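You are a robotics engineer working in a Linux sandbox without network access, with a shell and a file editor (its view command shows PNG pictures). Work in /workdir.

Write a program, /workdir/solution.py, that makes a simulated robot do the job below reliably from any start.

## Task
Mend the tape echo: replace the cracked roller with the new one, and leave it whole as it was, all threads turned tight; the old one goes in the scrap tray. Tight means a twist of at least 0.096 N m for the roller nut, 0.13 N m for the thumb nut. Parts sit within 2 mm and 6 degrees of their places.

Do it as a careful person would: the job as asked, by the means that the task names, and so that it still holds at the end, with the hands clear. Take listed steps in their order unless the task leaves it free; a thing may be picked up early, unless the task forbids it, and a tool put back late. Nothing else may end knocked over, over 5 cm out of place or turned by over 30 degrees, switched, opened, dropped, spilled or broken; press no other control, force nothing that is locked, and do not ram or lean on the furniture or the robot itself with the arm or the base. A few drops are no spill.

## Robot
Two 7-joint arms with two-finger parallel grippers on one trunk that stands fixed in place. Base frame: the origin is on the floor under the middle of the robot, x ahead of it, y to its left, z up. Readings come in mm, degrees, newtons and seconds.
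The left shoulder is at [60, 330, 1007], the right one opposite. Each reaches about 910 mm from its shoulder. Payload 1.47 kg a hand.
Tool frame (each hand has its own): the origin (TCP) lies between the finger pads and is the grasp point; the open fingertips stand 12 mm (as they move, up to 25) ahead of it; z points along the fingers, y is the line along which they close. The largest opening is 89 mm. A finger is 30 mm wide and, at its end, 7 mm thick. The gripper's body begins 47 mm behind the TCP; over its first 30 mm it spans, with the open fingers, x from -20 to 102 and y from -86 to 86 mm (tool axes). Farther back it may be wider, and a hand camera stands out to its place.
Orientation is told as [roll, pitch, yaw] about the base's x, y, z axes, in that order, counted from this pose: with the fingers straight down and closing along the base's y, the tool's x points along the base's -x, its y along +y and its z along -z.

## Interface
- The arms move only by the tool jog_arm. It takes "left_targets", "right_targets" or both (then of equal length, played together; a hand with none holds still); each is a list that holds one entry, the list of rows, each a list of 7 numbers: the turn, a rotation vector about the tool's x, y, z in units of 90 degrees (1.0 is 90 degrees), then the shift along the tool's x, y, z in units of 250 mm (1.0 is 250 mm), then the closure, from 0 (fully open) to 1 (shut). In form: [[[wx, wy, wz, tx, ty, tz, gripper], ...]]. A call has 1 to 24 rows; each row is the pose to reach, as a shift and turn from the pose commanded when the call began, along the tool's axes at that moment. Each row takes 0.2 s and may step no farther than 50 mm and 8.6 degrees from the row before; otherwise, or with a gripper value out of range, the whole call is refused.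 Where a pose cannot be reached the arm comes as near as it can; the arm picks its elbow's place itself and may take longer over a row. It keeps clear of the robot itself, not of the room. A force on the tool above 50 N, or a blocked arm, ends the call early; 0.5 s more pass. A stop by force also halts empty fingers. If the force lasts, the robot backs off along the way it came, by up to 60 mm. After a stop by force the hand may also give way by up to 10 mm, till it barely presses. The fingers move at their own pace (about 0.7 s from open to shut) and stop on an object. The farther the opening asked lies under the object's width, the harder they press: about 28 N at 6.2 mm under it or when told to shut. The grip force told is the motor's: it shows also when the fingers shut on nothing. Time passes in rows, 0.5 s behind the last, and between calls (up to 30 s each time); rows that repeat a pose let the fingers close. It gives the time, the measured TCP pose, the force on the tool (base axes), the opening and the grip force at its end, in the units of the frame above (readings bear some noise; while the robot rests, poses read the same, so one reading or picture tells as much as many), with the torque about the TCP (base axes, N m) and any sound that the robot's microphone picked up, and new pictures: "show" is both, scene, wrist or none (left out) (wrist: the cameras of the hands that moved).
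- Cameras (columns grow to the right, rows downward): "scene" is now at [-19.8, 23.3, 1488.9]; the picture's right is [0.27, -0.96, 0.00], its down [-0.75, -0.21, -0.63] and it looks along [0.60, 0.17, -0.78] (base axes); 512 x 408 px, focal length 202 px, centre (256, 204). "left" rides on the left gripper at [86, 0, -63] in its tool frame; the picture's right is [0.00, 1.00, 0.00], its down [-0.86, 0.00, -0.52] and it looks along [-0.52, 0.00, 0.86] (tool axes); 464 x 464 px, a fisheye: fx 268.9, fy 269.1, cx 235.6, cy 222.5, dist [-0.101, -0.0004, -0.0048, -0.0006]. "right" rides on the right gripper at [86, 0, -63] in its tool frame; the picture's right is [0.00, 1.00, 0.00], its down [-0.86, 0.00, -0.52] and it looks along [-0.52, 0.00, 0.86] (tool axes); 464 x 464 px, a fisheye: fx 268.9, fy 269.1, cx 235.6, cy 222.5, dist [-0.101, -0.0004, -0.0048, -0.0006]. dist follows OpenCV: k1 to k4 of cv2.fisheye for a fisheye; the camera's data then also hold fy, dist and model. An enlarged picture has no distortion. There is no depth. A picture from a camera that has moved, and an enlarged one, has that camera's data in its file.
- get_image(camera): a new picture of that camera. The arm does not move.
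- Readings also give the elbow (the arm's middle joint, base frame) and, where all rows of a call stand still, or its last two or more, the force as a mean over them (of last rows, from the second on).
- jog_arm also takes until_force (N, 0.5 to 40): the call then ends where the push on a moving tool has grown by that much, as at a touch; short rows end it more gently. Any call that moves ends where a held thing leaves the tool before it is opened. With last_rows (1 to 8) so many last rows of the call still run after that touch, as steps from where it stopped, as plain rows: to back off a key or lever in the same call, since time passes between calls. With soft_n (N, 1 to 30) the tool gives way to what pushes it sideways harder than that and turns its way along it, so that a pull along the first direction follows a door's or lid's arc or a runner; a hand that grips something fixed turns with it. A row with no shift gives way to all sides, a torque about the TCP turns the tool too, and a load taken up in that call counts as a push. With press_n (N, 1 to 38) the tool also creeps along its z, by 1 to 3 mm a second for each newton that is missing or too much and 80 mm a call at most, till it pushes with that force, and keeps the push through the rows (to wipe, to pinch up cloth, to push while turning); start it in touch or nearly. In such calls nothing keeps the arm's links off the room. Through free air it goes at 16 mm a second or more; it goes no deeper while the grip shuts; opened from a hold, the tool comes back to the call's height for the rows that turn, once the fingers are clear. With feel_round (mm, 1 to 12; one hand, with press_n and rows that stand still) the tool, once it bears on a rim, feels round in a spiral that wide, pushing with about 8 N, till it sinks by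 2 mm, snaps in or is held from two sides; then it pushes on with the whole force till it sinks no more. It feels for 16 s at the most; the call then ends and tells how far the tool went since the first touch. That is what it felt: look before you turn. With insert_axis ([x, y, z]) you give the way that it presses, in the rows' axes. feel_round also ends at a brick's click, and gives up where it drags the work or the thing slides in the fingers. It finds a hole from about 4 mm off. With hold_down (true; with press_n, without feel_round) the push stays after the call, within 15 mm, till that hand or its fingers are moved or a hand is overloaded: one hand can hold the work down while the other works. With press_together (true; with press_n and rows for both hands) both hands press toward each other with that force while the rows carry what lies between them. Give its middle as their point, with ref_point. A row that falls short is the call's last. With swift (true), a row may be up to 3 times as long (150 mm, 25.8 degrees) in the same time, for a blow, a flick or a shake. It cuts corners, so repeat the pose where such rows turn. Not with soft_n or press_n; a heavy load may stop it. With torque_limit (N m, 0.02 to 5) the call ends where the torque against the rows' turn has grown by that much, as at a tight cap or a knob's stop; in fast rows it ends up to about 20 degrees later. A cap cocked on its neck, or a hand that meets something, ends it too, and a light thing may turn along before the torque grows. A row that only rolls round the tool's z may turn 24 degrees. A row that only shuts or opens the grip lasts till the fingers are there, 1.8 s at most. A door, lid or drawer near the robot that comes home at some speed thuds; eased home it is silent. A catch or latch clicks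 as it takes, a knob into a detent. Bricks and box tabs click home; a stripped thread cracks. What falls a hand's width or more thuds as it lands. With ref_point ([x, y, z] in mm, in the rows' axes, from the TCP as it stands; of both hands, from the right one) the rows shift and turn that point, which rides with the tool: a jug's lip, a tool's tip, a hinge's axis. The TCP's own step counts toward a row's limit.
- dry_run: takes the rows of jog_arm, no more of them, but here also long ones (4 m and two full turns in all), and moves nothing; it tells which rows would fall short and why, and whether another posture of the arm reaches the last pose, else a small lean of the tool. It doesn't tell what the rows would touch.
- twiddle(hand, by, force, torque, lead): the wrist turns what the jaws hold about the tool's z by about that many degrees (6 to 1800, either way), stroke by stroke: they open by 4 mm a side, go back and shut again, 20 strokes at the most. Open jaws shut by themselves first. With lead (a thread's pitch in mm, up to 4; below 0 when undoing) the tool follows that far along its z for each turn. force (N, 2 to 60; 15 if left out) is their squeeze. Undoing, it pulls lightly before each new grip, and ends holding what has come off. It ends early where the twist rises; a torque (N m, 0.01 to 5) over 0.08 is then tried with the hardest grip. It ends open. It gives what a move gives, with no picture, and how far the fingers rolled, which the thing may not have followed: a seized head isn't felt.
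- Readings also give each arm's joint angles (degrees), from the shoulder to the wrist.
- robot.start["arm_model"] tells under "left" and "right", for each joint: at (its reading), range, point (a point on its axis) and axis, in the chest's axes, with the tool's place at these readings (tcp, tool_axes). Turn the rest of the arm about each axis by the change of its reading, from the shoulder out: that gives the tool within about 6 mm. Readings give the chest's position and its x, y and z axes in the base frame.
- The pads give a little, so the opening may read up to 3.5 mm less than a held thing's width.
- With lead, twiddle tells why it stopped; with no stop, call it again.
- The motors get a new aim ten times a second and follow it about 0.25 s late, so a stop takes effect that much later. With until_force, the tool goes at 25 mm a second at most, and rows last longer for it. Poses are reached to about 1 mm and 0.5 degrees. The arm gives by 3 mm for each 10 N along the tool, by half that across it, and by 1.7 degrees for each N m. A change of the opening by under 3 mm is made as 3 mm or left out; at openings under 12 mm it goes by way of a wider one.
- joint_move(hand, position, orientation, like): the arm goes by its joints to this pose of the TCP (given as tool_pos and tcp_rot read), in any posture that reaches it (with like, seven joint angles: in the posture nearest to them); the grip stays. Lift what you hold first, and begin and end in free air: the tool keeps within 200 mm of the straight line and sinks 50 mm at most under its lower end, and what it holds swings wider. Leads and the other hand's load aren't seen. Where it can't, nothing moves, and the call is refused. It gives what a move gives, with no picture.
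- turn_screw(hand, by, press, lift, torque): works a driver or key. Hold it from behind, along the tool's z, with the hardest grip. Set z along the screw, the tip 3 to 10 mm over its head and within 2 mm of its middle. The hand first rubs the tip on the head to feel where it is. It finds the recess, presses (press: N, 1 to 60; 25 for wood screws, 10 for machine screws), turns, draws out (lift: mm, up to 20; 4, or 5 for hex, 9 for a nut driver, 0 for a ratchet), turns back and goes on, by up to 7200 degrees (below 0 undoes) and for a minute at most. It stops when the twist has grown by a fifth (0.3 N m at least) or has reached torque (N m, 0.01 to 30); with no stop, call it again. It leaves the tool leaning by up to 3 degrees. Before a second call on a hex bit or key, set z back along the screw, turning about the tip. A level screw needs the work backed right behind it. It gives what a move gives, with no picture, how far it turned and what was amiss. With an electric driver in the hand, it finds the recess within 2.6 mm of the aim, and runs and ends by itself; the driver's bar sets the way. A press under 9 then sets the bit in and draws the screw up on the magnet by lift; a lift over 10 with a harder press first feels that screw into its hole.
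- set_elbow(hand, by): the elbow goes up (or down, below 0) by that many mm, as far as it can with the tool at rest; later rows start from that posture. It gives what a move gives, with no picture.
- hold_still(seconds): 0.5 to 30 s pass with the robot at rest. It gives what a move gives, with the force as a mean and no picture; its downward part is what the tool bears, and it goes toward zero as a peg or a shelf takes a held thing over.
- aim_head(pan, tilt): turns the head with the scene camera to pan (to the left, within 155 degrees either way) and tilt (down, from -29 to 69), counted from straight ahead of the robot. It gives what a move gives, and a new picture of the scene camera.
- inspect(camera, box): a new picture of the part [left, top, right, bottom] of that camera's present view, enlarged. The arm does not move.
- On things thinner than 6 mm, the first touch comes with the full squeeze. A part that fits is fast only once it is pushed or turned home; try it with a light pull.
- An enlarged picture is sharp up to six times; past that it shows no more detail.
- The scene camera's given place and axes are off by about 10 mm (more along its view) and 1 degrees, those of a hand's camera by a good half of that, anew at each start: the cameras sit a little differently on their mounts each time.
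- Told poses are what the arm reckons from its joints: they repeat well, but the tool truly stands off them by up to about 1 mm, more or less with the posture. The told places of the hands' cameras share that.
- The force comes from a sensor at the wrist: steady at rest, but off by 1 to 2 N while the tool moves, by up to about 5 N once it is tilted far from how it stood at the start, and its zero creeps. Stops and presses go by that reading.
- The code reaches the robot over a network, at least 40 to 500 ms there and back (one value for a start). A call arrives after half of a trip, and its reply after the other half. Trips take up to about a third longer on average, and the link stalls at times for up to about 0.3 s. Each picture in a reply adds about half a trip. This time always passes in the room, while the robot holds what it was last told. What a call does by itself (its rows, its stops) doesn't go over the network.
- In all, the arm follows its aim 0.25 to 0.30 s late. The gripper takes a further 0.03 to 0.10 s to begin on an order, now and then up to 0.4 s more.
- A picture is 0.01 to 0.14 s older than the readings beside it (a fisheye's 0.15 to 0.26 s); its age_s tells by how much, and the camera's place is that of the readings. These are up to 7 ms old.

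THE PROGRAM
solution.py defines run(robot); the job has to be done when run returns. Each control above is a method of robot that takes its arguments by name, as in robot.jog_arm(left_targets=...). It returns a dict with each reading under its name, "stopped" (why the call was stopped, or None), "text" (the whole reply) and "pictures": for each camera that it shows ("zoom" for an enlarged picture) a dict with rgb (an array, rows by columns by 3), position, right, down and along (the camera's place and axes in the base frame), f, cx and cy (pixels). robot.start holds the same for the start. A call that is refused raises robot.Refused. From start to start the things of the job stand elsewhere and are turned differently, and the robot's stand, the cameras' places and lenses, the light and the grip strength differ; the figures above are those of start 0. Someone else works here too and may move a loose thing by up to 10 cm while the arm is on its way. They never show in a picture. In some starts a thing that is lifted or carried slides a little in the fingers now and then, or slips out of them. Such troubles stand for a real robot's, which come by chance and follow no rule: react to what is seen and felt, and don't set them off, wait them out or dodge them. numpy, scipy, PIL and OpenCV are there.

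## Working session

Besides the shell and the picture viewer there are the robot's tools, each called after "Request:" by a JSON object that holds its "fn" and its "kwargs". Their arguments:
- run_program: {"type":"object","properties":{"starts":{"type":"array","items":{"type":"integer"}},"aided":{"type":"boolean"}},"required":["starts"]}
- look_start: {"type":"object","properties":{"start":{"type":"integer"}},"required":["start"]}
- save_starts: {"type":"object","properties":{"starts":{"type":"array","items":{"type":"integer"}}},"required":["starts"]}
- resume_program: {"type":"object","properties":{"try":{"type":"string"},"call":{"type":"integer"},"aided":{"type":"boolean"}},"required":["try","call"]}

Start 0 reads:
time_s: 0.0
left_tool_pos: [404.6, 224.3, 1087.5]
left_tcp_rot: [0.2, -0.1, 0.0]
left_force: [-0.1, 0.0, 0.0]
left_moment: [0.01, -0.02, 0.0]
left_opening: 88.7
left_finger_force: 0.1
left_joint angles: [84.3, -39.3, -46.3, 117.8, -27.5, 91.5, -135.5]
left_elbow: [82.0, 489.9, 1257.0]
right_tool_pos: [371.1, -125.5, 1073.9]
right_tcp_rot: [0.0, 0.0, 0.0]
right_force: [0.0, 0.0, 0.0]
right_moment: [0.0, 0.01, 0.0]
right_opening: 88.7
right_finger_force: 0.1
right_joint angles: [57.3, -22.2, -19.4, 119.9, -7.3, 81.2, -139.7]
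right_elbow: [40.1, -393.9, 1297.1]
chest position: [-0.1, -0.1, 1007.0]
chest axes: [[1.0, 0.0, 0.0], [0.0, 1.0, 0.0], [0.0, 0.0, 1.0]]
head pan, tilt: [15.8, 51.1]
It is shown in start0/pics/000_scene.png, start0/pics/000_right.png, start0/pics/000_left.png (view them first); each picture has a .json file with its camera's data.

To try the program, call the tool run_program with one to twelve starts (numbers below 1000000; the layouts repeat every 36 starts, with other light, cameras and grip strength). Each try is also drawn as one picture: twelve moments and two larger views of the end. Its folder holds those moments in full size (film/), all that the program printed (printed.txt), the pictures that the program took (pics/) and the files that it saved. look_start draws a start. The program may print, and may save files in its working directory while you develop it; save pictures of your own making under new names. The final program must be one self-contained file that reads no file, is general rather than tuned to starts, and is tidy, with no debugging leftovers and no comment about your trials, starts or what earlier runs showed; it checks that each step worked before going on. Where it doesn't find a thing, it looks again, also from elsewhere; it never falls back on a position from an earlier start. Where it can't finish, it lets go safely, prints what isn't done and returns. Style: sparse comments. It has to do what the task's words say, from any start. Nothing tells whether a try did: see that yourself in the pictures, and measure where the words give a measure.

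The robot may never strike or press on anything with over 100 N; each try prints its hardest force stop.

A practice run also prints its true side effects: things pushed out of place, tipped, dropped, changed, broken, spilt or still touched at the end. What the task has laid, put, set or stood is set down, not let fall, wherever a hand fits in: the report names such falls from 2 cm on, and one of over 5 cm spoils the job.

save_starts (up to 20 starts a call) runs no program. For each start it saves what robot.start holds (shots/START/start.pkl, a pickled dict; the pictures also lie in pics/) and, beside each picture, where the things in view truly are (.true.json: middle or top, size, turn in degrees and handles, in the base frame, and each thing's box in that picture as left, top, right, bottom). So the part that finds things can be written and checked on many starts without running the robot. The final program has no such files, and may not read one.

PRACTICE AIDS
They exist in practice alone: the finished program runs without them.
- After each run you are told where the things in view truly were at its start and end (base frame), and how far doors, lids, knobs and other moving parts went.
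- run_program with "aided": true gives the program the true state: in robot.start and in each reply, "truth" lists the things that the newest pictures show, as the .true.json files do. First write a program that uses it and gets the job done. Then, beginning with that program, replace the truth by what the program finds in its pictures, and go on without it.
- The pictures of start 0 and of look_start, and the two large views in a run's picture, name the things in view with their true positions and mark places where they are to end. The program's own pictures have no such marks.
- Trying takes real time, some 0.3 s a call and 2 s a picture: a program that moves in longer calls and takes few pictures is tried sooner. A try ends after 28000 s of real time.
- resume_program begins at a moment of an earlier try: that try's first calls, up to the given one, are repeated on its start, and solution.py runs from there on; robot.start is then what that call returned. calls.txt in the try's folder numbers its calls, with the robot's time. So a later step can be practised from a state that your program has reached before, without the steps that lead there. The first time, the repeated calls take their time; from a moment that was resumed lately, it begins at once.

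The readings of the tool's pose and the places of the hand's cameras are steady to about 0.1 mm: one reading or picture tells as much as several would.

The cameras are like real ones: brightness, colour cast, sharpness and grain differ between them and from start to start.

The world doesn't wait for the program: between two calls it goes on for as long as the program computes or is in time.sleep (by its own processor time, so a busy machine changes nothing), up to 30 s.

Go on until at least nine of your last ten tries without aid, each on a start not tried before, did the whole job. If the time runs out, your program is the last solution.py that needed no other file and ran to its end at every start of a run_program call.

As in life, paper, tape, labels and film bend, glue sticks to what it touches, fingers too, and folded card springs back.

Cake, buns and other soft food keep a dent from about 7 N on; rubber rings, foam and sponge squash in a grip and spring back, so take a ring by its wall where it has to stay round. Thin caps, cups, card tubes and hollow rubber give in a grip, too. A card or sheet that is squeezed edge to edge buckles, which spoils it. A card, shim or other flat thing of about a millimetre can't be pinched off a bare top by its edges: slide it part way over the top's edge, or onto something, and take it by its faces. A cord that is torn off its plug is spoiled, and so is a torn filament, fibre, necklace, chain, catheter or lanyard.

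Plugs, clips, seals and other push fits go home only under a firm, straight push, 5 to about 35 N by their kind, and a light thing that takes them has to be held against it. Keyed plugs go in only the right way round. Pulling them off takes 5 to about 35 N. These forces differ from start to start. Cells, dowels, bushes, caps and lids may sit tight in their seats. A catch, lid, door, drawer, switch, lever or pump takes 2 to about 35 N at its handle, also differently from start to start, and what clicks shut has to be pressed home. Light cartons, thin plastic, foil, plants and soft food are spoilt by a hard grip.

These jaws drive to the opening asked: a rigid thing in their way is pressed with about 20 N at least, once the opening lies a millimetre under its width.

```bash
cd /workdir; ls -laR . | head -50; cat start0/pics/*.json; nproc; free -g; python3 -V
```

```text
.:
total 16
drwxr-xr-x  4 agent agent 4096 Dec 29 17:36 .
drwxr-xr-x 22 root  root  4096 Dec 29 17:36 ..
drwxr-xr-x  2 agent agent 4096 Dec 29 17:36 pics
drwxr-xr-x  3 agent agent 4096 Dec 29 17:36 start0

./pics:
total 8
drwxr-xr-x 2 agent agent 4096 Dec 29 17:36 .
drwxr-xr-x 4 agent agent 4096 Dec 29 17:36 ..

./start0:
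total 12
drwxr-xr-x 3 agent agent 4096 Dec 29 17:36 .
drwxr-xr-x 4 agent agent 4096 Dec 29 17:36 ..
drwxr-xr-x 2 agent agent 4096 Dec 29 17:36 pics

./start0/pics:
total 772
drwxr-xr-x 2 agent agent   4096 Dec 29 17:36 .
drwxr-xr-x 3 agent agent   4096 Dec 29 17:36 ..
-rw-r--r-- 1 agent agent    272 Jan  1  1970 000_left.json
-rw-r--r-- 1 agent agent 242296 Jan  1  1970 000_left.png
-rw-r--r-- 1 agent agent    273 Jan  1  1970 000_right.json
-rw-r--r-- 1 agent agent 235758 Jan  1  1970 000_right.png
-rw-r--r-- 1 agent agent    195 Jan  1  1970 000_scene.json
-rw-r--r-- 1 agent agent 283716 Jan  1  1970 000_scene.png
{"position": [318.6, 223.0, 1149.6], "right": [-0.0005, 1.0, 0.0029], "down": [0.8546, -0.0011, 0.5192], "along": [0.5191, 0.0028, -0.8546], "f": 268.9, "cx": 235.6, "cy": 222.5, "fy": 269.1, "dist": [-0.101, -0.0004, -0.0048, -0.0006], "model": "fisheye", "age_s": 0.164}{"position": [284.8, -125.7, 1137.1], "right": [-0.0014, 1.0, -0.0005], "down": [0.8554, 0.0014, 0.5179], "along": [0.5179, 0.0003, -0.8554], "f": 268.9, "cx": 235.6, "cy": 222.5, "fy": 269.1, "dist": [-0.101, -0.0004, -0.0048, -0.0006], "model": "fisheye", "age_s": 0.169}{"position": [-19.8, 23.3, 1488.9], "right": [0.2716, -0.9624, 0.0], "down": [-0.7489, -0.2114, -0.6281], "along": [0.6045, 0.1706, -0.7781], "f": 201.7, "cx": 256.0, "cy": 204.0, "age_s": 0.016}2
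               total        used        free      shared  buff/cache   available
Mem:               3           0           3           0           0           3
Swap:              0           0           0
Python 3.13.15
```

View /workdir/start0/pics/000_scene.png

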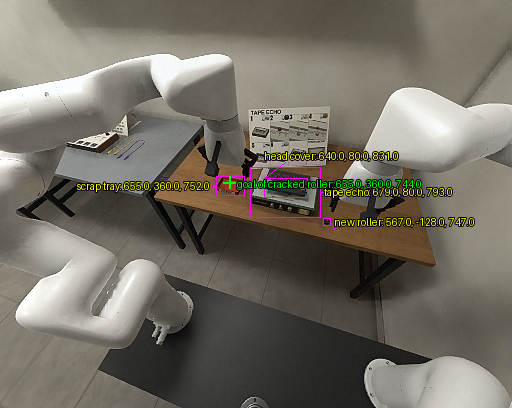

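View /workdir/start0/pics/000_right.png

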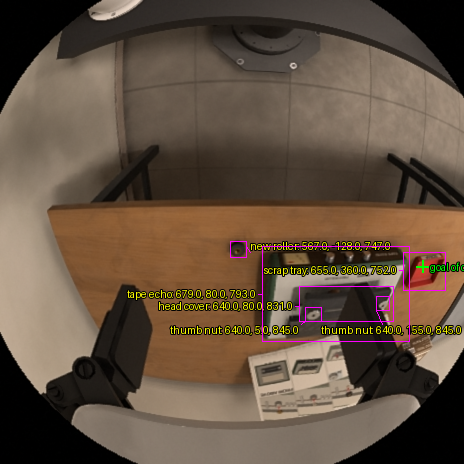

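View /workdir/start0/pics/000_left.png

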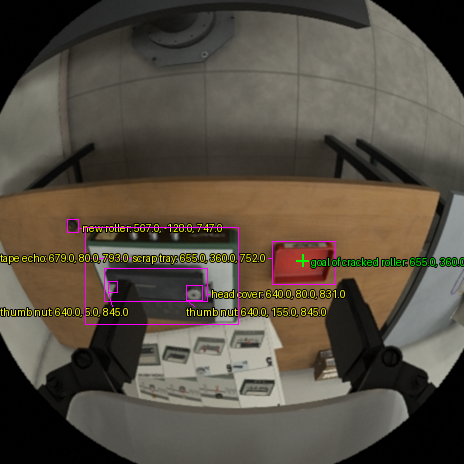

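Request:
{"fn": "save_starts", "kwargs": {"starts": [0,1,2,3,4,5,6,7,8,9,10,11,12,13,14,15,16,17,18,19]}}

```text
shots/0: start.pkl, pics/000_scene.true.json, pics/000_right.true.json, pics/000_left.true.json
shots/1: start.pkl, pics/000_scene.true.json, pics/000_right.true.json, pics/000_left.true.json
shots/2: start.pkl, pics/000_scene.true.json, pics/000_right.true.json, pics/000_left.true.json
shots/3: start.pkl, pics/000_scene.true.json, pics/000_right.true.json, pics/000_left.true.json
shots/4: start.pkl, pics/000_scene.true.json, pics/000_right.true.json, pics/000_left.true.json
shots/5: start.pkl, pics/000_scene.true.json, pics/000_right.true.json, pics/000_left.true.json
shots/6: start.pkl, pics/000_scene.true.json, pics/000_right.true.json, pics/000_left.true.json
shots/7: start.pkl, pics/000_scene.true.json, pics/000_right.true.json, pics/000_left.true.json
shots/8: start.pkl, pics/000_scene.true.json, pics/000_right.true.json, pics/000_left.true.json
shots/9: start.pkl, pics/000_scene.true.json, pics/000_right.true.json, pics/000_left.true.json
shots/10: start.pkl, pics/000_scene.true.json, pics/000_right.true.json, pics/000_left.true.json
shots/11: start.pkl, pics/000_scene.true.json, pics/000_right.true.json, pics/000_left.true.json
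shots/12: start.pkl, pics/000_scene.true.json, pics/000_right.true.json, pics/000_left.true.json
shots/13: start.pkl, pics/000_scene.true.json, pics/000_right.true.json, pics/000_left.true.json
shots/14: start.pkl, pics/000_scene.true.json, pics/000_right.true.json, pics/000_left.true.json
shots/15: start.pkl, pics/000_scene.true.json, pics/000_right.true.json, pics/000_left.true.json
shots/16: start.pkl, pics/000_scene.true.json, pics/000_right.true.json, pics/000_left.true.json
shots/17: start.pkl, pics/000_scene.true.json, pics/000_right.true.json, pics/000_left.true.json
shots/18: start.pkl, pics/000_scene.true.json, pics/000_right.true.json, pics/000_left.true.json
shots/19: start.pkl, pics/000_scene.true.json, pics/000_right.true.json, pics/000_left.true.json
```

```bash
cd /workdir; cat > solution.py <<'E'
import numpy as np, cv2
def run(robot):
    s=robot.start
    print({k:v for k,v in s.items() if k!='pictures'})
    r=robot.inspect(camera='scene',box=[245,100,335,170])
    print(r['text'])
    r=robot.inspect(camera='scene',box=[245,155,335,225])
    r=robot.inspect(camera='left',box=[130,310,290,410])
    r=robot.inspect(camera='left',box=[80,220,240,330])
    print({k:v for k,v in r['pictures']['zoom'].items() if k!='rgb'}, r['pictures']['zoom']['rgb'].shape)
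E
```

```text
(no output)
```

Request:
{"fn": "run_program", "kwargs": {"starts": [0], "aided": true}}

```text
start 0: the program ran to its end; ended at 0 s after 4 calls; force stops 0; side effects: none; picture: runs/002_start0/film.png
truly, at the start (base frame, mm): new roller middle [567.0, -128.0, 747.0], turned 37.0 degrees; head cover middle [640.0, 80.0, 831.0], turned -90.0 degrees; thumb nut middle [640.0, 155.0, 845.0], turned -90.0 degrees; thumb nut middle [640.0, 5.0, 845.0], turned -90.0 degrees; echo scrap top [655.0, 360.0, 744.0], turned -90.0 degrees; scrap tray middle [655.0, 360.0, 752.0], turned -90.0 degrees; tape echo middle [679.0, 80.0, 793.0], turned -90.0 degrees
truly, at the end (base frame, mm): new roller middle [567.0, -128.0, 747.0], turned 37.0 degrees; head cover middle [640.0, 80.0, 831.0], turned -90.0 degrees; thumb nut middle [640.0, 155.0, 845.0], turned -90.0 degrees; thumb nut middle [640.0, 5.0, 845.0], turned -90.0 degrees; cracked roller middle [640.0, 55.0, 807.0], turned -90.0 degrees; echo scrap top [655.0, 360.0, 744.0], turned -90.0 degrees; scrap tray middle [655.0, 360.0, 752.0], turned -90.0 degrees; tape echo middle [679.0, 80.0, 793.0], turned -90.0 degrees
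: [184.0, 56.0, 15.0], 'yaw': -90.0, 'tilt': 0, 'foot_top_z': [824.0, 839.0]}, {'name': 'thumb nut', 'centre': [640.0, 155.0, 845.0], 'size': [24.0, 23.0, 12.0], 'yaw': -90.0, 'tilt': 0, 'foot_top_z': [839.0, 851.0]}, {'name': 'thumb nut', 'centre': [640.0, 5.0, 845.0], 'size': [24.0, 23.0, 12.0], 'yaw': -90.0, 'tilt': 0, 'foot_top_z': [839.0, 851.0]}, {'name': 'echo scrap', 'top': [655.0, 360.0, 744.0], 'size': [114.0, 84.0], 'yaw': -90.0}, {'name': 'scrap tray', 'centre': [655.0, 360.0, 752.0], 'size': [120.0, 90.0, 25.0], 'yaw': -90.0, 'tilt': 0, 'foot_top_z': [740.0, 765.0]}, {'name': 'tape echo', 'centre': [679.0, 80.0, 793.0], 'size': [300.0, 231.0, 107.0], 'yaw': -90.0, 'tilt': 0, 'foot_top_z': [740.0, 847.0]}], 'arm_model': {'left': {'at': [84.31, -39.28, -46.32, 117.82, -27.46, 91.48, -135.5], 'range': [[-175.0, 175.0], [-116.0, 118.0], [-175.0, 175.0], [-3.0, 181.0], [-175.0, 175.0], [-95.0, 178.0], [-175.0, 175.0]], 'point': [[60.0, 330.0, 0.0], [60.0, 330.0, 0.0], [41.6, 514.6, 226.8], [82.2, 490.4, 249.8], [349.9, 276.8, 327.3], [349.9, 276.8, 327.3], [404.3, 223.8, 230.3]], 'axis': [[0.0, 0.0, -1.0], [0.9951, 0.0992, 0.0], [0.0628, -0.6299, -0.7741], [0.6317, 0.6256, -0.4578], [-0.7127, 0.7011, -0.0253], [0.7012, 0.7129, 0.0035], [-0.0021, -0.0028, 1.0]], 'slides': [False, False, False, False, False, False, False], 'tcp': [404.6, 224.2, 80.5], 'tool_axes': [[-1.0, 0.0005, -0.0021], [0.0005, 1.0, 0.0028], [0.0021, 0.0028, -1.0]]}, 'right': {'at': [57.25, -22.19, -19.37, 119.93, -7.31, 81.17, -139.68], 'range': [[-175.0, 175.0], [-116.0, 118.0], [-175.0, 175.0], [-3.0, 181.0], [-175.0, 175.0], [-95.0, 178.0], [-175.0, 175.0]], 'point': [[60.0, -330.0, 0.0], [60.0, -330.0, 0.0], [0.1, -423.1, 271.3], [39.6, -393.9, 290.0], [312.9, -174.7, 313.5], [312.9, -174.7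, 313.5], [370.9, -125.5, 216.5]], 'axis': [[0.0, 0.0, 1.0], [-0.841, 0.541, 0.0], [-0.2043, -0.3176, 0.926], [-0.6273, 0.7687, 0.1253], [0.7532, 0.6396, -0.1534], [-0.6474, 0.7622, -0.0005], [0.0004, -0.0002, -1.0]], 'slides': [False, False, False, False, False, False, False], 'tcp': [371.0, -125.5, 66.7], 'tool_axes': [[-1.0, -0.0004, -0.0004], [-0.0004, 1.0, -0.0002], [0.0004, -0.0002, -1.0]]}}}
5.69 times; it has an f, cx and cy of its own
{'position': array([ 318.6,  223. , 1149.6]), 'right': array([-5.0e-04,  1.0e+00,  2.9e-03]), 'down': array([ 0.8546, -0.0011,  0.5192]), 'along': array([ 0.5191,  0.0027, -0.8546]), 'f': 596.5, 'cx': 453.2, 'cy': 78.6, 'age_s': 0.171} (464, 464, 3)
```

```bash
cd /workdir; ls -R runs | head -50; cat runs/002_start0/printed.txt | cut -c1-3000; cat shots/0/pics/000_left.true.json
```

```text
runs:
002_start0

runs/002_start0:
calls.txt
film
film.png
pics
printed.txt
solution.py

runs/002_start0/film:
00_0s.png
01_0s.png
02_0s.png
03_0s.png
04_0s.png
05_0s.png
06_0s.png
07_0s.png
08_0s.png
09_0s.png
10_0s.png
11_0s.png

runs/002_start0/pics:
000_left.json
000_left.png
000_right.json
000_right.png
000_scene.json
000_scene.png
001_zoom.json
001_zoom.png
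002_zoom.json
002_zoom.png
003_zoom.json
003_zoom.png
004_zoom.json
004_zoom.png
{'stopped': None, 'text': 'time_s: 0.0\nleft_tool_pos: [404.6, 224.3, 1087.5]\nleft_tcp_rot: [0.2, -0.1, 0.0]\nleft_force: [-0.1, 0.0, 0.0]\nleft_moment: [0.01, -0.02, 0.0]\nleft_opening: 88.7\nleft_finger_force: 0.1\nleft_joint angles: [84.3, -39.3, -46.3, 117.8, -27.5, 91.5, -135.5]\nleft_elbow: [82.0, 489.9, 1257.0]\nright_tool_pos: [371.1, -125.5, 1073.9]\nright_tcp_rot: [0.0, 0.0, 0.0]\nright_force: [0.0, 0.0, 0.0]\nright_moment: [0.0, 0.01, 0.0]\nright_opening: 88.7\nright_finger_force: 0.1\nright_joint angles: [57.3, -22.2, -19.4, 119.9, -7.3, 81.2, -139.7]\nright_elbow: [40.1, -393.9, 1297.1]\nchest position: [-0.1, -0.1, 1007.0]\nchest axes: [[1.0, 0.0, 0.0], [0.0, 1.0, 0.0], [0.0, 0.0, 1.0]]\nhead pan, tilt: [15.8, 51.1]', 'time_s': 0.0, 'left_tool_pos': [404.6, 224.3, 1087.5], 'left_tcp_rot': [0.2, -0.1, 0.0], 'left_force': [-0.1, 0.0, 0.0], 'left_moment': [0.01, -0.02, 0.0], 'left_opening': 88.7, 'left_finger_force': 0.1, 'left_joint angles': [84.3, -39.3, -46.3, 117.8, -27.5, 91.5, -135.5], 'left_elbow': [82.0, 489.9, 1257.0], 'right_tool_pos': [371.1, -125.5, 1073.9], 'right_tcp_rot': [0.0, 0.0, 0.0], 'right_force': [0.0, 0.0, 0.0], 'right_moment': [0.0, 0.01, 0.0], 'right_opening': 88.7, 'right_finger_force': 0.1, 'right_joint angles': [57.3, -22.2, -19.4, 119.9, -7.3, 81.2, -139.7], 'right_elbow': [40.1, -393.9, 1297.1], 'chest position': [-0.1, -0.1, 1007.0], 'chest axes': [[1.0, 0.0, 0.0], [0.0, 1.0, 0.0], [0.0, 0.0, 1.0]], 'head pan, tilt': [15.8, 51.1], 'truth': [{'name': 'new roller', 'centre': [567.0, -128.0, 747.0], 'size': [27.0, 27.0, 14.0], 'yaw': 37.0, 'tilt': 0, 'foot_top_z': [740.0, 754.0]}, {'name': 'head cover', 'centre': [640.0, 80.0, 831.0], 'size': [184.0, 56.0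, 15.0], 'yaw': -90.0, 'tilt': 0, 'foot_top_z': [824.0, 839.0]}, {'name': 'thumb nut', 'centre': [640.0, 155.0, 845.0], 'size': [24.0, 23.0, 12.0], 'yaw': -90.0, 'tilt': 0, 'foot_top_z': [839.0, 851.0]}, {'name': 'thumb nut', 'centre': [640.0, 5.0, 845.0], 'size': [24.0, 23.0, 12.0], 'yaw': -90.0, 'tilt': 0, 'foot_top_z': [839.0, 851.0]}, {'name': 'echo scrap', 'top': [655.0, 360.0, 744.0], 'size': [114.0, 84.0], 'yaw': -90.0}, {'name': 'scrap tray', 'centre': [655.0, 360.0, 752.0], 'size': [120.0, 90.0, 25.0], 'yaw': -90.0, 'tilt': 0, 'foot_top_z': [740.0, 765.0]}, {'name': 'tape echo', 'centre': [679.0, 80.0, 793.0], 'size': [300.0, 231.0, 107.0], 'yaw': -90.0, 'tilt': 0, 'foot_top_z': [740.0, 847.0]}], 'arm_model': {'left': {'at': [84.31, -39.28, -46.32, 117.82, -27.46, 91.48, -135.5], 'range': [[-175.0, 175.0], [-116.0, 118.0], [-175.0, 175.0], [-3.0, 181.0], [-175.0, 175.0], [-95.0, 178.0], [-175.0, 175.0]], 'point': [[60.0, 330.0, 0.0], [60.0, 330.0, 0.0], [41.6, 514.6, 226.8], [82.2, 490.4, 249.8], [349.9, 276.8, 327.3], [349.9, 276.8, 327.3], [404.3, 223.8, 230.3]], 'axis': [[0.0, 0.0, -1.0], [0.9951, 0.0992, 0.0], [0.0628, -0.6299, -0.7741], [0.6317, 0.6256, -0.4578], [-0.7127, 0.7011, -0.0253], [0.7012, 0.7129, 0.0035], [-0.0021, -0.0028, 1.0]], '
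5.69 times; it has an f, cx and cy of its own
{'position': array([ 318.6,  223. , 1149.6]), 'right': array([-5.0e-04,  1.0e+00,  2.9e-03]), 'down': array([ 0.8546, -0.0011,  0.5192]), 'along': array([ 0.5191,  0.0027, -0.8546]), 'f': 596.5, 'cx': 453.2, 'cy': 78.6, 'age_s': 0.171} (464, 464, 3)
{"time_s": 0.0, "things": [{"name": "new roller", "centre": [567.0, -128.0, 747.0], "size": [27.0, 27.0, 14.0], "yaw": 37.0, "tilt": 0, "foot_top_z": [740.0, 754.0], "box": [67, 219, 78, 232]}, {"name": "head cover", "centre": [640.0, 80.0, 831.0], "size": [184.0, 56.0, 15.0], "yaw": -90.0, "tilt": 0, "foot_top_z": [824.0, 839.0], "box": [104, 268, 207, 301]}, {"name": "thumb nut", "centre": [640.0, 155.0, 845.0], "size": [24.0, 23.0, 12.0], "yaw": -90.0, "tilt": 0, "foot_top_z": [839.0, 851.0], "box": [186, 285, 202, 300]}, {"name": "thumb nut", "centre": [640.0, 5.0, 845.0], "size": [24.0, 23.0, 12.0], "yaw": -90.0, "tilt": 0, "foot_top_z": [839.0, 851.0], "box": [108, 281, 117, 292]}, {"name": "echo scrap", "top": [655.0, 360.0, 744.0], "size": [114.0, 84.0], "yaw": -90.0}, {"name": "scrap tray", "centre": [655.0, 360.0, 752.0], "size": [120.0, 90.0, 25.0], "yaw": -90.0, "tilt": 0, "foot_top_z": [740.0, 765.0], "box": [272, 241, 335, 284]}, {"name": "tape echo", "centre": [679.0, 80.0, 793.0], "size": [300.0, 231.0, 107.0], "yaw": -90.0, "tilt": 0, "foot_top_z": [740.0, 847.0], "box": [85, 227, 238, 324]}]}
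```

View /workdir/runs/002_start0/pics/001_zoom.png

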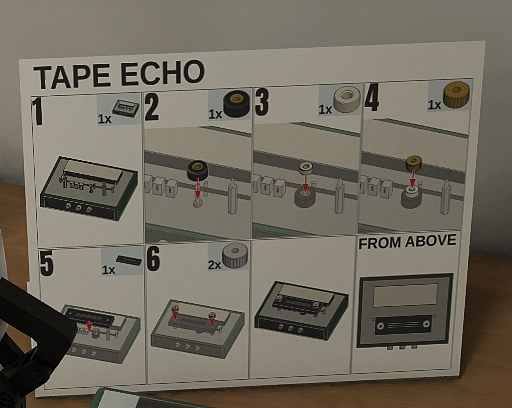

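View /workdir/runs/002_start0/pics/002_zoom.png

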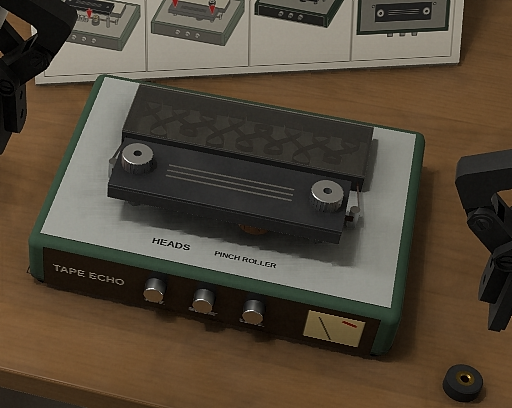

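View /workdir/runs/002_start0/pics/003_zoom.png

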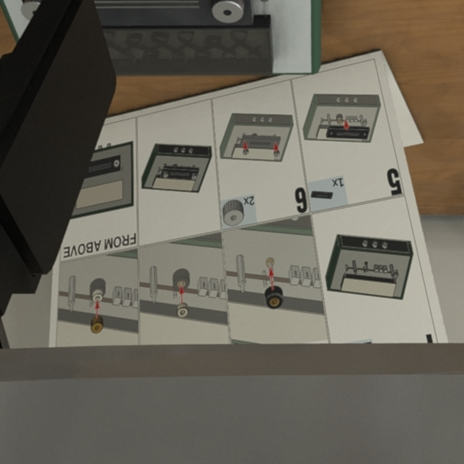

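View /workdir/runs/002_start0/pics/004_zoom.png

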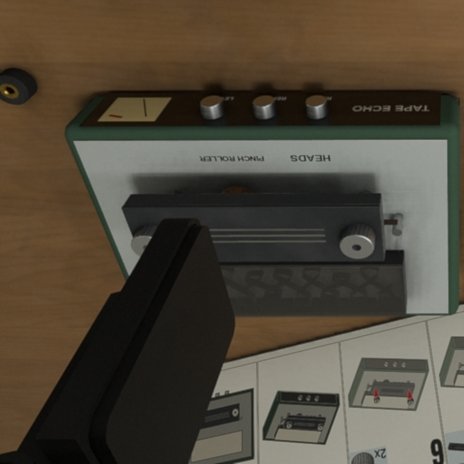

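View /workdir/runs/002_start0/film.png

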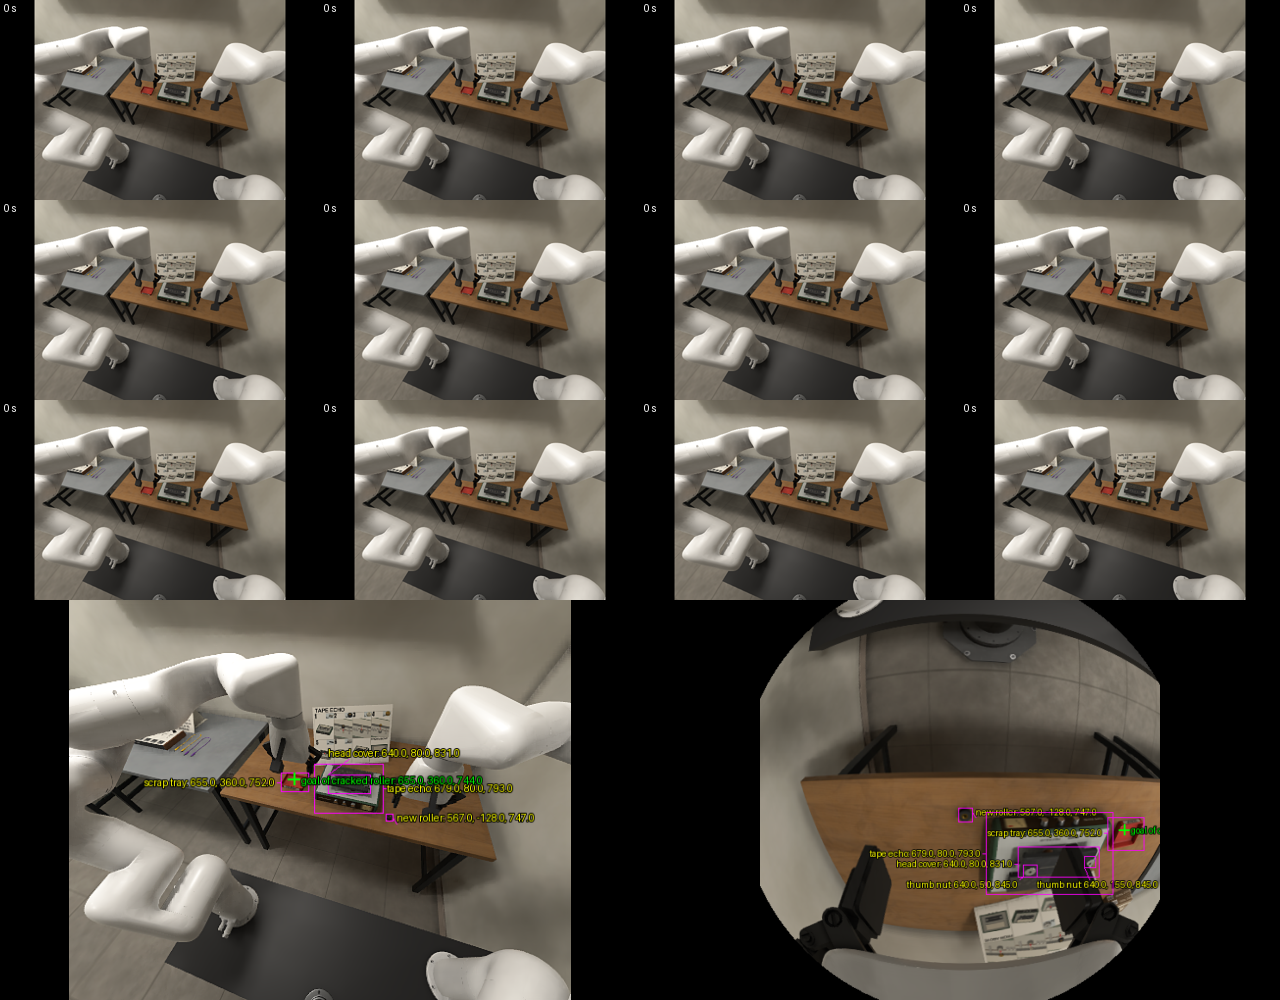

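```bash
cd /workdir; cat > /tmp/a.py <<'E'
import json,glob,pickle
import numpy as np, cv2
ims=[]
for s in range(20):
    th={}
    for c in ['scene','left','right']:
        for t in json.load(open(f'shots/{s}/pics/000_{c}.true.json'))['things']:
            th[(t['name'],tuple(t.get('centre',t.get('top'))))]=t
    st=pickle.load(open(f'shots/{s}/start.pkl','rb'))
    print(s, 'L',st['left_tool_pos'],st['left_tcp_rot'],'R',st['right_tool_pos'],st['right_tcp_rot'],st['chest position'],st['head pan, tilt'])
    for k,t in sorted(th.items()):
        if k[0]!='echo scrap': print('    ',k,t['size'],t['yaw'],t.get('foot_top_z'))
    ims.append(st['pictures']['scene']['rgb'][40:300,96:416,::-1])
g=np.vstack([np.hstack(ims[i*4:i*4+4]) for i in range(5)])
cv2.imwrite('/tmp/g.png',g)
E
python3 /tmp/a.py
```

```text
0 L [404.6, 224.3, 1087.5] [0.2, -0.1, 0.0] R [371.1, -125.5, 1073.9] [0.0, 0.0, 0.0] [-0.1, -0.1, 1007.0] [15.8, 51.1]
     ('head cover', (640.0, 80.0, 831.0)) [184.0, 56.0, 15.0] -90.0 [824.0, 839.0]
     ('new roller', (567.0, -128.0, 747.0)) [27.0, 27.0, 14.0] 37.0 [740.0, 754.0]
     ('scrap tray', (655.0, 360.0, 752.0)) [120.0, 90.0, 25.0] -90.0 [740.0, 765.0]
     ('tape echo', (679.0, 80.0, 793.0)) [300.0, 231.0, 107.0] -90.0 [740.0, 847.0]
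     ('thumb nut', (640.0, 5.0, 845.0)) [24.0, 23.0, 12.0] -90.0 [839.0, 851.0]
     ('thumb nut', (640.0, 155.0, 845.0)) [24.0, 23.0, 12.0] -90.0 [839.0, 851.0]
1 L [373.5, 118.1, 1130.7] [0.0, -0.1, 0.1] R [345.6, -184.6, 1105.8] [0.0, 0.0, 0.0] [-0.0, 0.1, 1007.0] [-5.2, 46.0]
     ('head cover', (640.0, -70.0, 831.0)) [184.0, 56.0, 15.0] -90.0 [824.0, 839.0]
     ('new roller', (634.0, -318.0, 747.0)) [27.0, 27.0, 14.0] -104.0 [740.0, 754.0]
     ('thumb nut', (640.0, -145.0, 845.0)) [24.0, 23.0, 12.0] -90.0 [839.0, 851.0]
     ('thumb nut', (640.0, 5.0, 845.0)) [24.0, 23.0, 12.0] -90.0 [839.0, 851.0]
2 L [354.7, 165.8, 1120.4] [0.0, 0.0, 0.0] R [422.3, -188.2, 1053.6] [0.0, -0.1, 0.0] [0.2, -0.0, 1006.9] [0.2, 46.8]
     ('head cover', (640.0, -20.0, 831.0)) [184.0, 56.0, 15.0] -90.0 [824.0, 839.0]
     ('new roller', (614.0, -218.0, 747.0)) [27.0, 27.0, 14.0] -166.0 [740.0, 754.0]
     ('tape echo', (679.0, -20.0, 793.0)) [300.0, 231.0, 107.0] -90.0 [740.0, 847.0]
     ('thumb nut', (640.0, -95.0, 845.0)) [24.0, 23.0, 12.0] -90.0 [839.0, 851.0]
     ('thumb nut', (640.0, 55.0, 845.0)) [24.0, 23.0, 12.0] -90.0 [839.0, 851.0]
3 L [444.0, 130.9, 1050.0] [0.1, 0.0, 0.0] R [417.8, -199.0, 1077.2] [0.0, -0.1, -0.1] [-0.1, -0.1, 1007.0] [3.8, 47.9]
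     ('head cover', (640.0, -70.0, 831.0)) [184.0, 56.0, 15.0] -90.0 [824.0, 839.0]
     ('new roller', (640.0, -259.0, 747.0)) [27.0, 27.0, 14.0] -54.0 [740.0, 754.0]
     ('scrap tray', (655.0, 210.0, 752.0)) [120.0, 90.0, 25.0] -90.0 [740.0, 765.0]
     ('tape echo', (679.0, -70.0, 793.0)) [300.0, 231.0, 107.0] -90.0 [740.0, 847.0]
     ('thumb nut', (640.0, -145.0, 845.0)) [24.0, 23.0, 12.0] -90.0 [839.0, 851.0]
     ('thumb nut', (640.0, 5.0, 845.0)) [24.0, 23.0, 12.0] -90.0 [839.0, 851.0]
4 L [358.4, 157.4, 1136.2] [0.0, 0.0, 0.0] R [372.9, -119.3, 1134.0] [0.0, 0.0, 0.1] [-0.1, 0.1, 1006.9] [2.7, 46.8]
     ('head cover', (640.0, 30.0, 831.0)) [184.0, 56.0, 15.0] -90.0 [824.0, 839.0]
     ('new roller', (648.0, -199.0, 747.0)) [27.0, 27.0, 14.0] -9.0 [740.0, 754.0]
     ('thumb nut', (640.0, -45.0, 845.0)) [24.0, 23.0, 12.0] -90.0 [839.0, 851.0]
     ('thumb nut', (640.0, 105.0, 845.0)) [24.0, 23.0, 12.0] -90.0 [839.0, 851.0]
5 L [421.3, 192.1, 1053.3] [0.0, 0.0, 0.0] R [371.6, -124.0, 1127.3] [0.0, -0.1, -0.1] [0.1, 0.2, 1006.9] [13.5, 38.0]
     ('head cover', (640.0, -20.0, 831.0)) [184.0, 56.0, 15.0] -90.0 [824.0, 839.0]
     ('new roller', (628.0, -304.0, 747.0)) [27.0, 27.0, 14.0] -104.0 [740.0, 754.0]
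     ('scrap tray', (655.0, 260.0, 752.0)) [120.0, 90.0, 25.0] -90.0 [740.0, 765.0]
     ('tape echo', (679.0, -20.0, 793.0)) [300.0, 231.0, 107.0] -90.0 [740.0, 847.0]
     ('thumb nut', (640.0, -95.0, 845.0)) [24.0, 23.0, 12.0] -90.0 [839.0, 851.0]
     ('thumb nut', (640.0, 55.0, 845.0)) [24.0, 23.0, 12.0] -90.0 [839.0, 851.0]
6 L [366.0, 138.8, 1100.5] [-0.1, 0.0, 0.0] R [425.6, -179.5, 1051.6] [0.0, 0.1, 0.0] [0.1, 0.0, 1007.0] [5.2, 36.3]
     ('head cover', (640.0, -20.0, 831.0)) [184.0, 56.0, 15.0] -90.0 [824.0, 839.0]
     ('new roller', (800.0, -291.0, 747.0)) [27.0, 27.0, 14.0] -176.0 [740.0, 754.0]
     ('tape echo', (679.0, -20.0, 793.0)) [300.0, 231.0, 107.0] -90.0 [740.0, 847.0]
     ('thumb nut', (640.0, -95.0, 845.0)) [24.0, 23.0, 12.0] -90.0 [839.0, 851.0]
     ('thumb nut', (640.0, 55.0, 845.0)) [24.0, 23.0, 12.0] -90.0 [839.0, 851.0]
7 L [371.7, 123.8, 1101.7] [0.0, 0.0, 0.0] R [421.7, -190.9, 1034.9] [0.0, 0.0, 0.1] [0.2, -0.1, 1007.0] [-3.4, 48.4]
     ('head cover', (640.0, -70.0, 831.0)) [184.0, 56.0, 15.0] -90.0 [824.0, 839.0]
     ('new roller', (530.0, -260.0, 747.0)) [27.0, 27.0, 14.0] 117.0 [740.0, 754.0]
     ('tape echo', (679.0, -70.0, 793.0)) [300.0, 231.0, 107.0] -90.0 [740.0, 847.0]
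     ('thumb nut', (640.0, -145.0, 845.0)) [24.0, 23.0, 12.0] -90.0 [839.0, 851.0]
     ('thumb nut', (640.0, 5.0, 845.0)) [24.0, 23.0, 12.0] -90.0 [839.0, 851.0]
8 L [387.0, 253.3, 1101.7] [0.0, -0.1, 0.0] R [444.7, -128.2, 1055.2] [0.0, 0.0, 0.0] [-0.1, 0.1, 1007.0] [9.7, 46.9]
     ('head cover', (690.0, 80.0, 831.0)) [184.0, 56.0, 15.0] -90.0 [824.0, 839.0]
     ('new roller', (571.0, -97.0, 747.0)) [27.0, 27.0, 14.0] -32.0 [740.0, 754.0]
     ('thumb nut', (690.0, 5.0, 845.0)) [24.0, 23.0, 12.0] -90.0 [839.0, 851.0]
     ('thumb nut', (690.0, 155.0, 845.0)) [24.0, 23.0, 12.0] -90.0 [839.0, 851.0]
9 L [416.2, 202.9, 1082.2] [0.1, -0.1, -0.1] R [369.5, -129.2, 1116.0] [0.0, 0.0, 0.0] [0.0, -0.0, 1006.9] [1.3, 34.5]
     ('head cover', (640.0, -20.0, 831.0)) [184.0, 56.0, 15.0] -90.0 [824.0, 839.0]
     ('new roller', (683.0, -323.0, 747.0)) [27.0, 27.0, 14.0] -63.0 [740.0, 754.0]
     ('scrap tray', (655.0, 260.0, 752.0)) [120.0, 90.0, 25.0] -90.0 [740.0, 765.0]
     ('thumb nut', (640.0, -95.0, 845.0)) [24.0, 23.0, 12.0] -90.0 [839.0, 851.0]
     ('thumb nut', (640.0, 55.0, 845.0)) [24.0, 23.0, 12.0] -90.0 [839.0, 851.0]
10 L [380.5, 93.0, 1099.4] [0.0, 0.0, 0.0] R [350.8, -172.2, 1097.7] [0.1, 0.1, 0.0] [0.1, -0.1, 1007.1] [2.3, 46.2]
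     ('head cover', (690.0, -70.0, 831.0)) [184.0, 56.0, 15.0] -90.0 [824.0, 839.0]
     ('new roller', (650.0, -259.0, 747.0)) [27.0, 27.0, 14.0] -112.0 [740.0, 754.0]
     ('thumb nut', (690.0, -145.0, 845.0)) [24.0, 23.0, 12.0] -90.0 [839.0, 851.0]
     ('thumb nut', (690.0, 5.0, 845.0)) [24.0, 23.0, 12.0] -90.0 [839.0, 851.0]
11 L [386.1, 254.8, 1052.8] [0.1, -0.1, 0.1] R [380.7, -93.6, 1118.5] [0.0, 0.0, 0.0] [-0.1, -0.0, 1007.0] [0.6, 38.2]
     ('head cover', (640.0, 80.0, 831.0)) [184.0, 56.0, 15.0] -90.0 [824.0, 839.0]
     ('new roller', (529.0, -166.0, 747.0)) [27.0, 27.0, 14.0] 8.0 [740.0, 754.0]
     ('scrap tray', (655.0, 360.0, 752.0)) [120.0, 90.0, 25.0] -90.0 [740.0, 765.0]
     ('tape echo', (679.0, 80.0, 793.0)) [300.0, 231.0, 107.0] -90.0 [740.0, 847.0]
     ('thumb nut', (640.0, 5.0, 845.0)) [24.0, 23.0, 12.0] -90.0 [839.0, 851.0]
     ('thumb nut', (640.0, 155.0, 845.0)) [24.0, 23.0, 12.0] -90.0 [839.0, 851.0]
12 L [382.2, 90.4, 1134.6] [-0.1, 0.0, 0.1] R [329.4, -211.7, 1136.1] [0.0, 0.0, 0.0] [-0.1, -0.0, 1007.0] [-2.8, 46.2]
     ('head cover', (640.0, -70.0, 831.0)) [184.0, 56.0, 15.0] -90.0 [824.0, 839.0]
     ('new roller', (641.0, -292.0, 747.0)) [27.0, 27.0, 14.0] 70.0 [740.0, 754.0]
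     ('thumb nut', (640.0, -145.0, 845.0)) [24.0, 23.0, 12.0] -90.0 [839.0, 851.0]
     ('thumb nut', (640.0, 5.0, 845.0)) [24.0, 23.0, 12.0] -90.0 [839.0, 851.0]
13 L [398.3, 235.6, 1105.2] [0.0, 0.0, 0.0] R [366.6, -136.3, 1106.7] [0.0, 0.0, 0.0] [0.1, 0.0, 1007.0] [3.7, 34.3]
     ('head cover', (690.0, 30.0, 831.0)) [184.0, 56.0, 15.0] -90.0 [824.0, 839.0]
     ('new roller', (641.0, -235.0, 747.0)) [27.0, 27.0, 14.0] 68.0 [740.0, 754.0]
     ('thumb nut', (690.0, -45.0, 845.0)) [24.0, 23.0, 12.0] -90.0 [839.0, 851.0]
     ('thumb nut', (690.0, 105.0, 845.0)) [24.0, 23.0, 12.0] -90.0 [839.0, 851.0]
14 L [409.7, 286.1, 1028.8] [0.0, 0.0, 0.0] R [431.2, -168.6, 1064.2] [0.0, -0.1, 0.0] [-0.1, 0.1, 1007.0] [1.4, 48.1]
     ('cracked roller', (640.0, 55.0, 807.0)) [27.0, 27.0, 14.0] -90.0 [800.0, 814.0]
     ('head cover', (640.0, 80.0, 831.0)) [184.0, 56.0, 15.0] -90.0 [824.0, 839.0]
     ('new roller', (554.0, -268.0, 747.0)) [27.0, 27.0, 14.0] -137.0 [740.0, 754.0]
     ('scrap tray', (655.0, 360.0, 752.0)) [120.0, 90.0, 25.0] -90.0 [740.0, 765.0]
     ('tape echo', (679.0, 80.0, 793.0)) [300.0, 231.0, 107.0] -90.0 [740.0, 847.0]
     ('thumb nut', (640.0, 5.0, 845.0)) [24.0, 23.0, 12.0] -90.0 [839.0, 851.0]
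     ('thumb nut', (640.0, 155.0, 845.0)) [24.0, 23.0, 12.0] -90.0 [839.0, 851.0]
15 L [454.0, 322.5, 1055.6] [0.1, 0.1, 0.1] R [381.3, -87.2, 1109.3] [0.0, 0.0, 0.0] [-0.1, 0.1, 1006.9] [9.8, 44.8]
     ('head cover', (640.0, 80.0, 831.0)) [184.0, 56.0, 15.0] -90.0 [824.0, 839.0]
     ('new roller', (780.0, -181.0, 747.0)) [27.0, 27.0, 14.0] -141.0 [740.0, 754.0]
     ('scrap tray', (655.0, 360.0, 752.0)) [120.0, 90.0, 25.0] -90.0 [740.0, 765.0]
     ('tape echo', (679.0, 80.0, 793.0)) [300.0, 231.0, 107.0] -90.0 [740.0, 847.0]
     ('thumb nut', (640.0, 5.0, 845.0)) [24.0, 23.0, 12.0] -90.0 [839.0, 851.0]
     ('thumb nut', (640.0, 155.0, 845.0)) [24.0, 23.0, 12.0] -90.0 [839.0, 851.0]
16 L [421.6, 190.9, 1040.9] [0.0, -0.1, 0.0] R [446.3, -121.5, 1044.4] [0.0, 0.0, 0.0] [-0.1, -0.1, 1006.9] [5.1, 36.7]
     ('head cover', (640.0, 30.0, 831.0)) [184.0, 56.0, 15.0] -90.0 [824.0, 839.0]
     ('new roller', (566.0, -172.0, 747.0)) [27.0, 27.0, 14.0] -101.0 [740.0, 754.0]
     ('scrap tray', (655.0, 310.0, 752.0)) [120.0, 90.0, 25.0] -90.0 [740.0, 765.0]
     ('tape echo', (679.0, 30.0, 793.0)) [300.0, 231.0, 107.0] -90.0 [740.0, 847.0]
     ('thumb nut', (640.0, -45.0, 845.0)) [24.0, 23.0, 12.0] -90.0 [839.0, 851.0]
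     ('thumb nut', (640.0, 105.0, 845.0)) [24.0, 23.0, 12.0] -90.0 [839.0, 851.0]
17 L [451.8, 100.8, 1039.1] [0.0, 0.0, 0.0] R [414.4, -206.6, 1091.9] [0.0, 0.0, -0.1] [-0.2, 0.3, 1007.1] [-7.6, 49.2]
     ('head cover', (640.0, -70.0, 831.0)) [184.0, 56.0, 15.0] -90.0 [824.0, 839.0]
     ('new roller', (655.0, -313.0, 747.0)) [27.0, 27.0, 14.0] 108.0 [740.0, 754.0]
     ('scrap tray', (655.0, 210.0, 752.0)) [120.0, 90.0, 25.0] -90.0 [740.0, 765.0]
     ('tape echo', (679.0, -70.0, 793.0)) [300.0, 231.0, 107.0] -90.0 [740.0, 847.0]
     ('thumb nut', (640.0, -145.0, 845.0)) [24.0, 23.0, 12.0] -90.0 [839.0, 851.0]
     ('thumb nut', (640.0, 5.0, 845.0)) [24.0, 23.0, 12.0] -90.0 [839.0, 851.0]
18 L [435.6, 156.2, 1063.4] [0.0, 0.0, 0.0] R [414.3, -206.7, 1056.4] [-0.1, -0.1, -0.1] [0.0, 0.0, 1007.0] [1.5, 44.4]
     ('cracked roller', (690.0, -45.0, 807.0)) [27.0, 27.0, 14.0] -90.0 [800.0, 814.0]
     ('head cover', (690.0, -20.0, 831.0)) [184.0, 56.0, 15.0] -90.0 [824.0, 839.0]
     ('new roller', (683.0, -259.0, 747.0)) [27.0, 27.0, 14.0] -152.0 [740.0, 754.0]
     ('scrap tray', (705.0, 260.0, 752.0)) [120.0, 90.0, 25.0] -90.0 [740.0, 765.0]
     ('thumb nut', (690.0, -95.0, 845.0)) [24.0, 23.0, 12.0] -90.0 [839.0, 851.0]
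     ('thumb nut', (690.0, 55.0, 845.0)) [24.0, 23.0, 12.0] -90.0 [839.0, 851.0]
19 L [449.4, 110.3, 1045.3] [0.0, 0.0, 0.0] R [320.1, -225.5, 1136.8] [0.0, 0.0, 0.0] [-0.2, -0.0, 1007.1] [-5.1, 46.1]
     ('head cover', (640.0, -120.0, 831.0)) [184.0, 56.0, 15.0] -90.0 [824.0, 839.0]
     ('new roller', (761.0, -434.0, 747.0)) [27.0, 27.0, 14.0] 49.0 [740.0, 754.0]
     ('scrap tray', (655.0, 160.0, 752.0)) [120.0, 90.0, 25.0] -90.0 [740.0, 765.0]
     ('tape echo', (679.0, -120.0, 793.0)) [300.0, 231.0, 107.0] -90.0 [740.0, 847.0]
     ('thumb nut', (640.0, -195.0, 845.0)) [24.0, 23.0, 12.0] -90.0 [839.0, 851.0]
     ('thumb nut', (640.0, -45.0, 845.0)) [24.0, 23.0, 12.0] -90.0 [839.0, 851.0]
```

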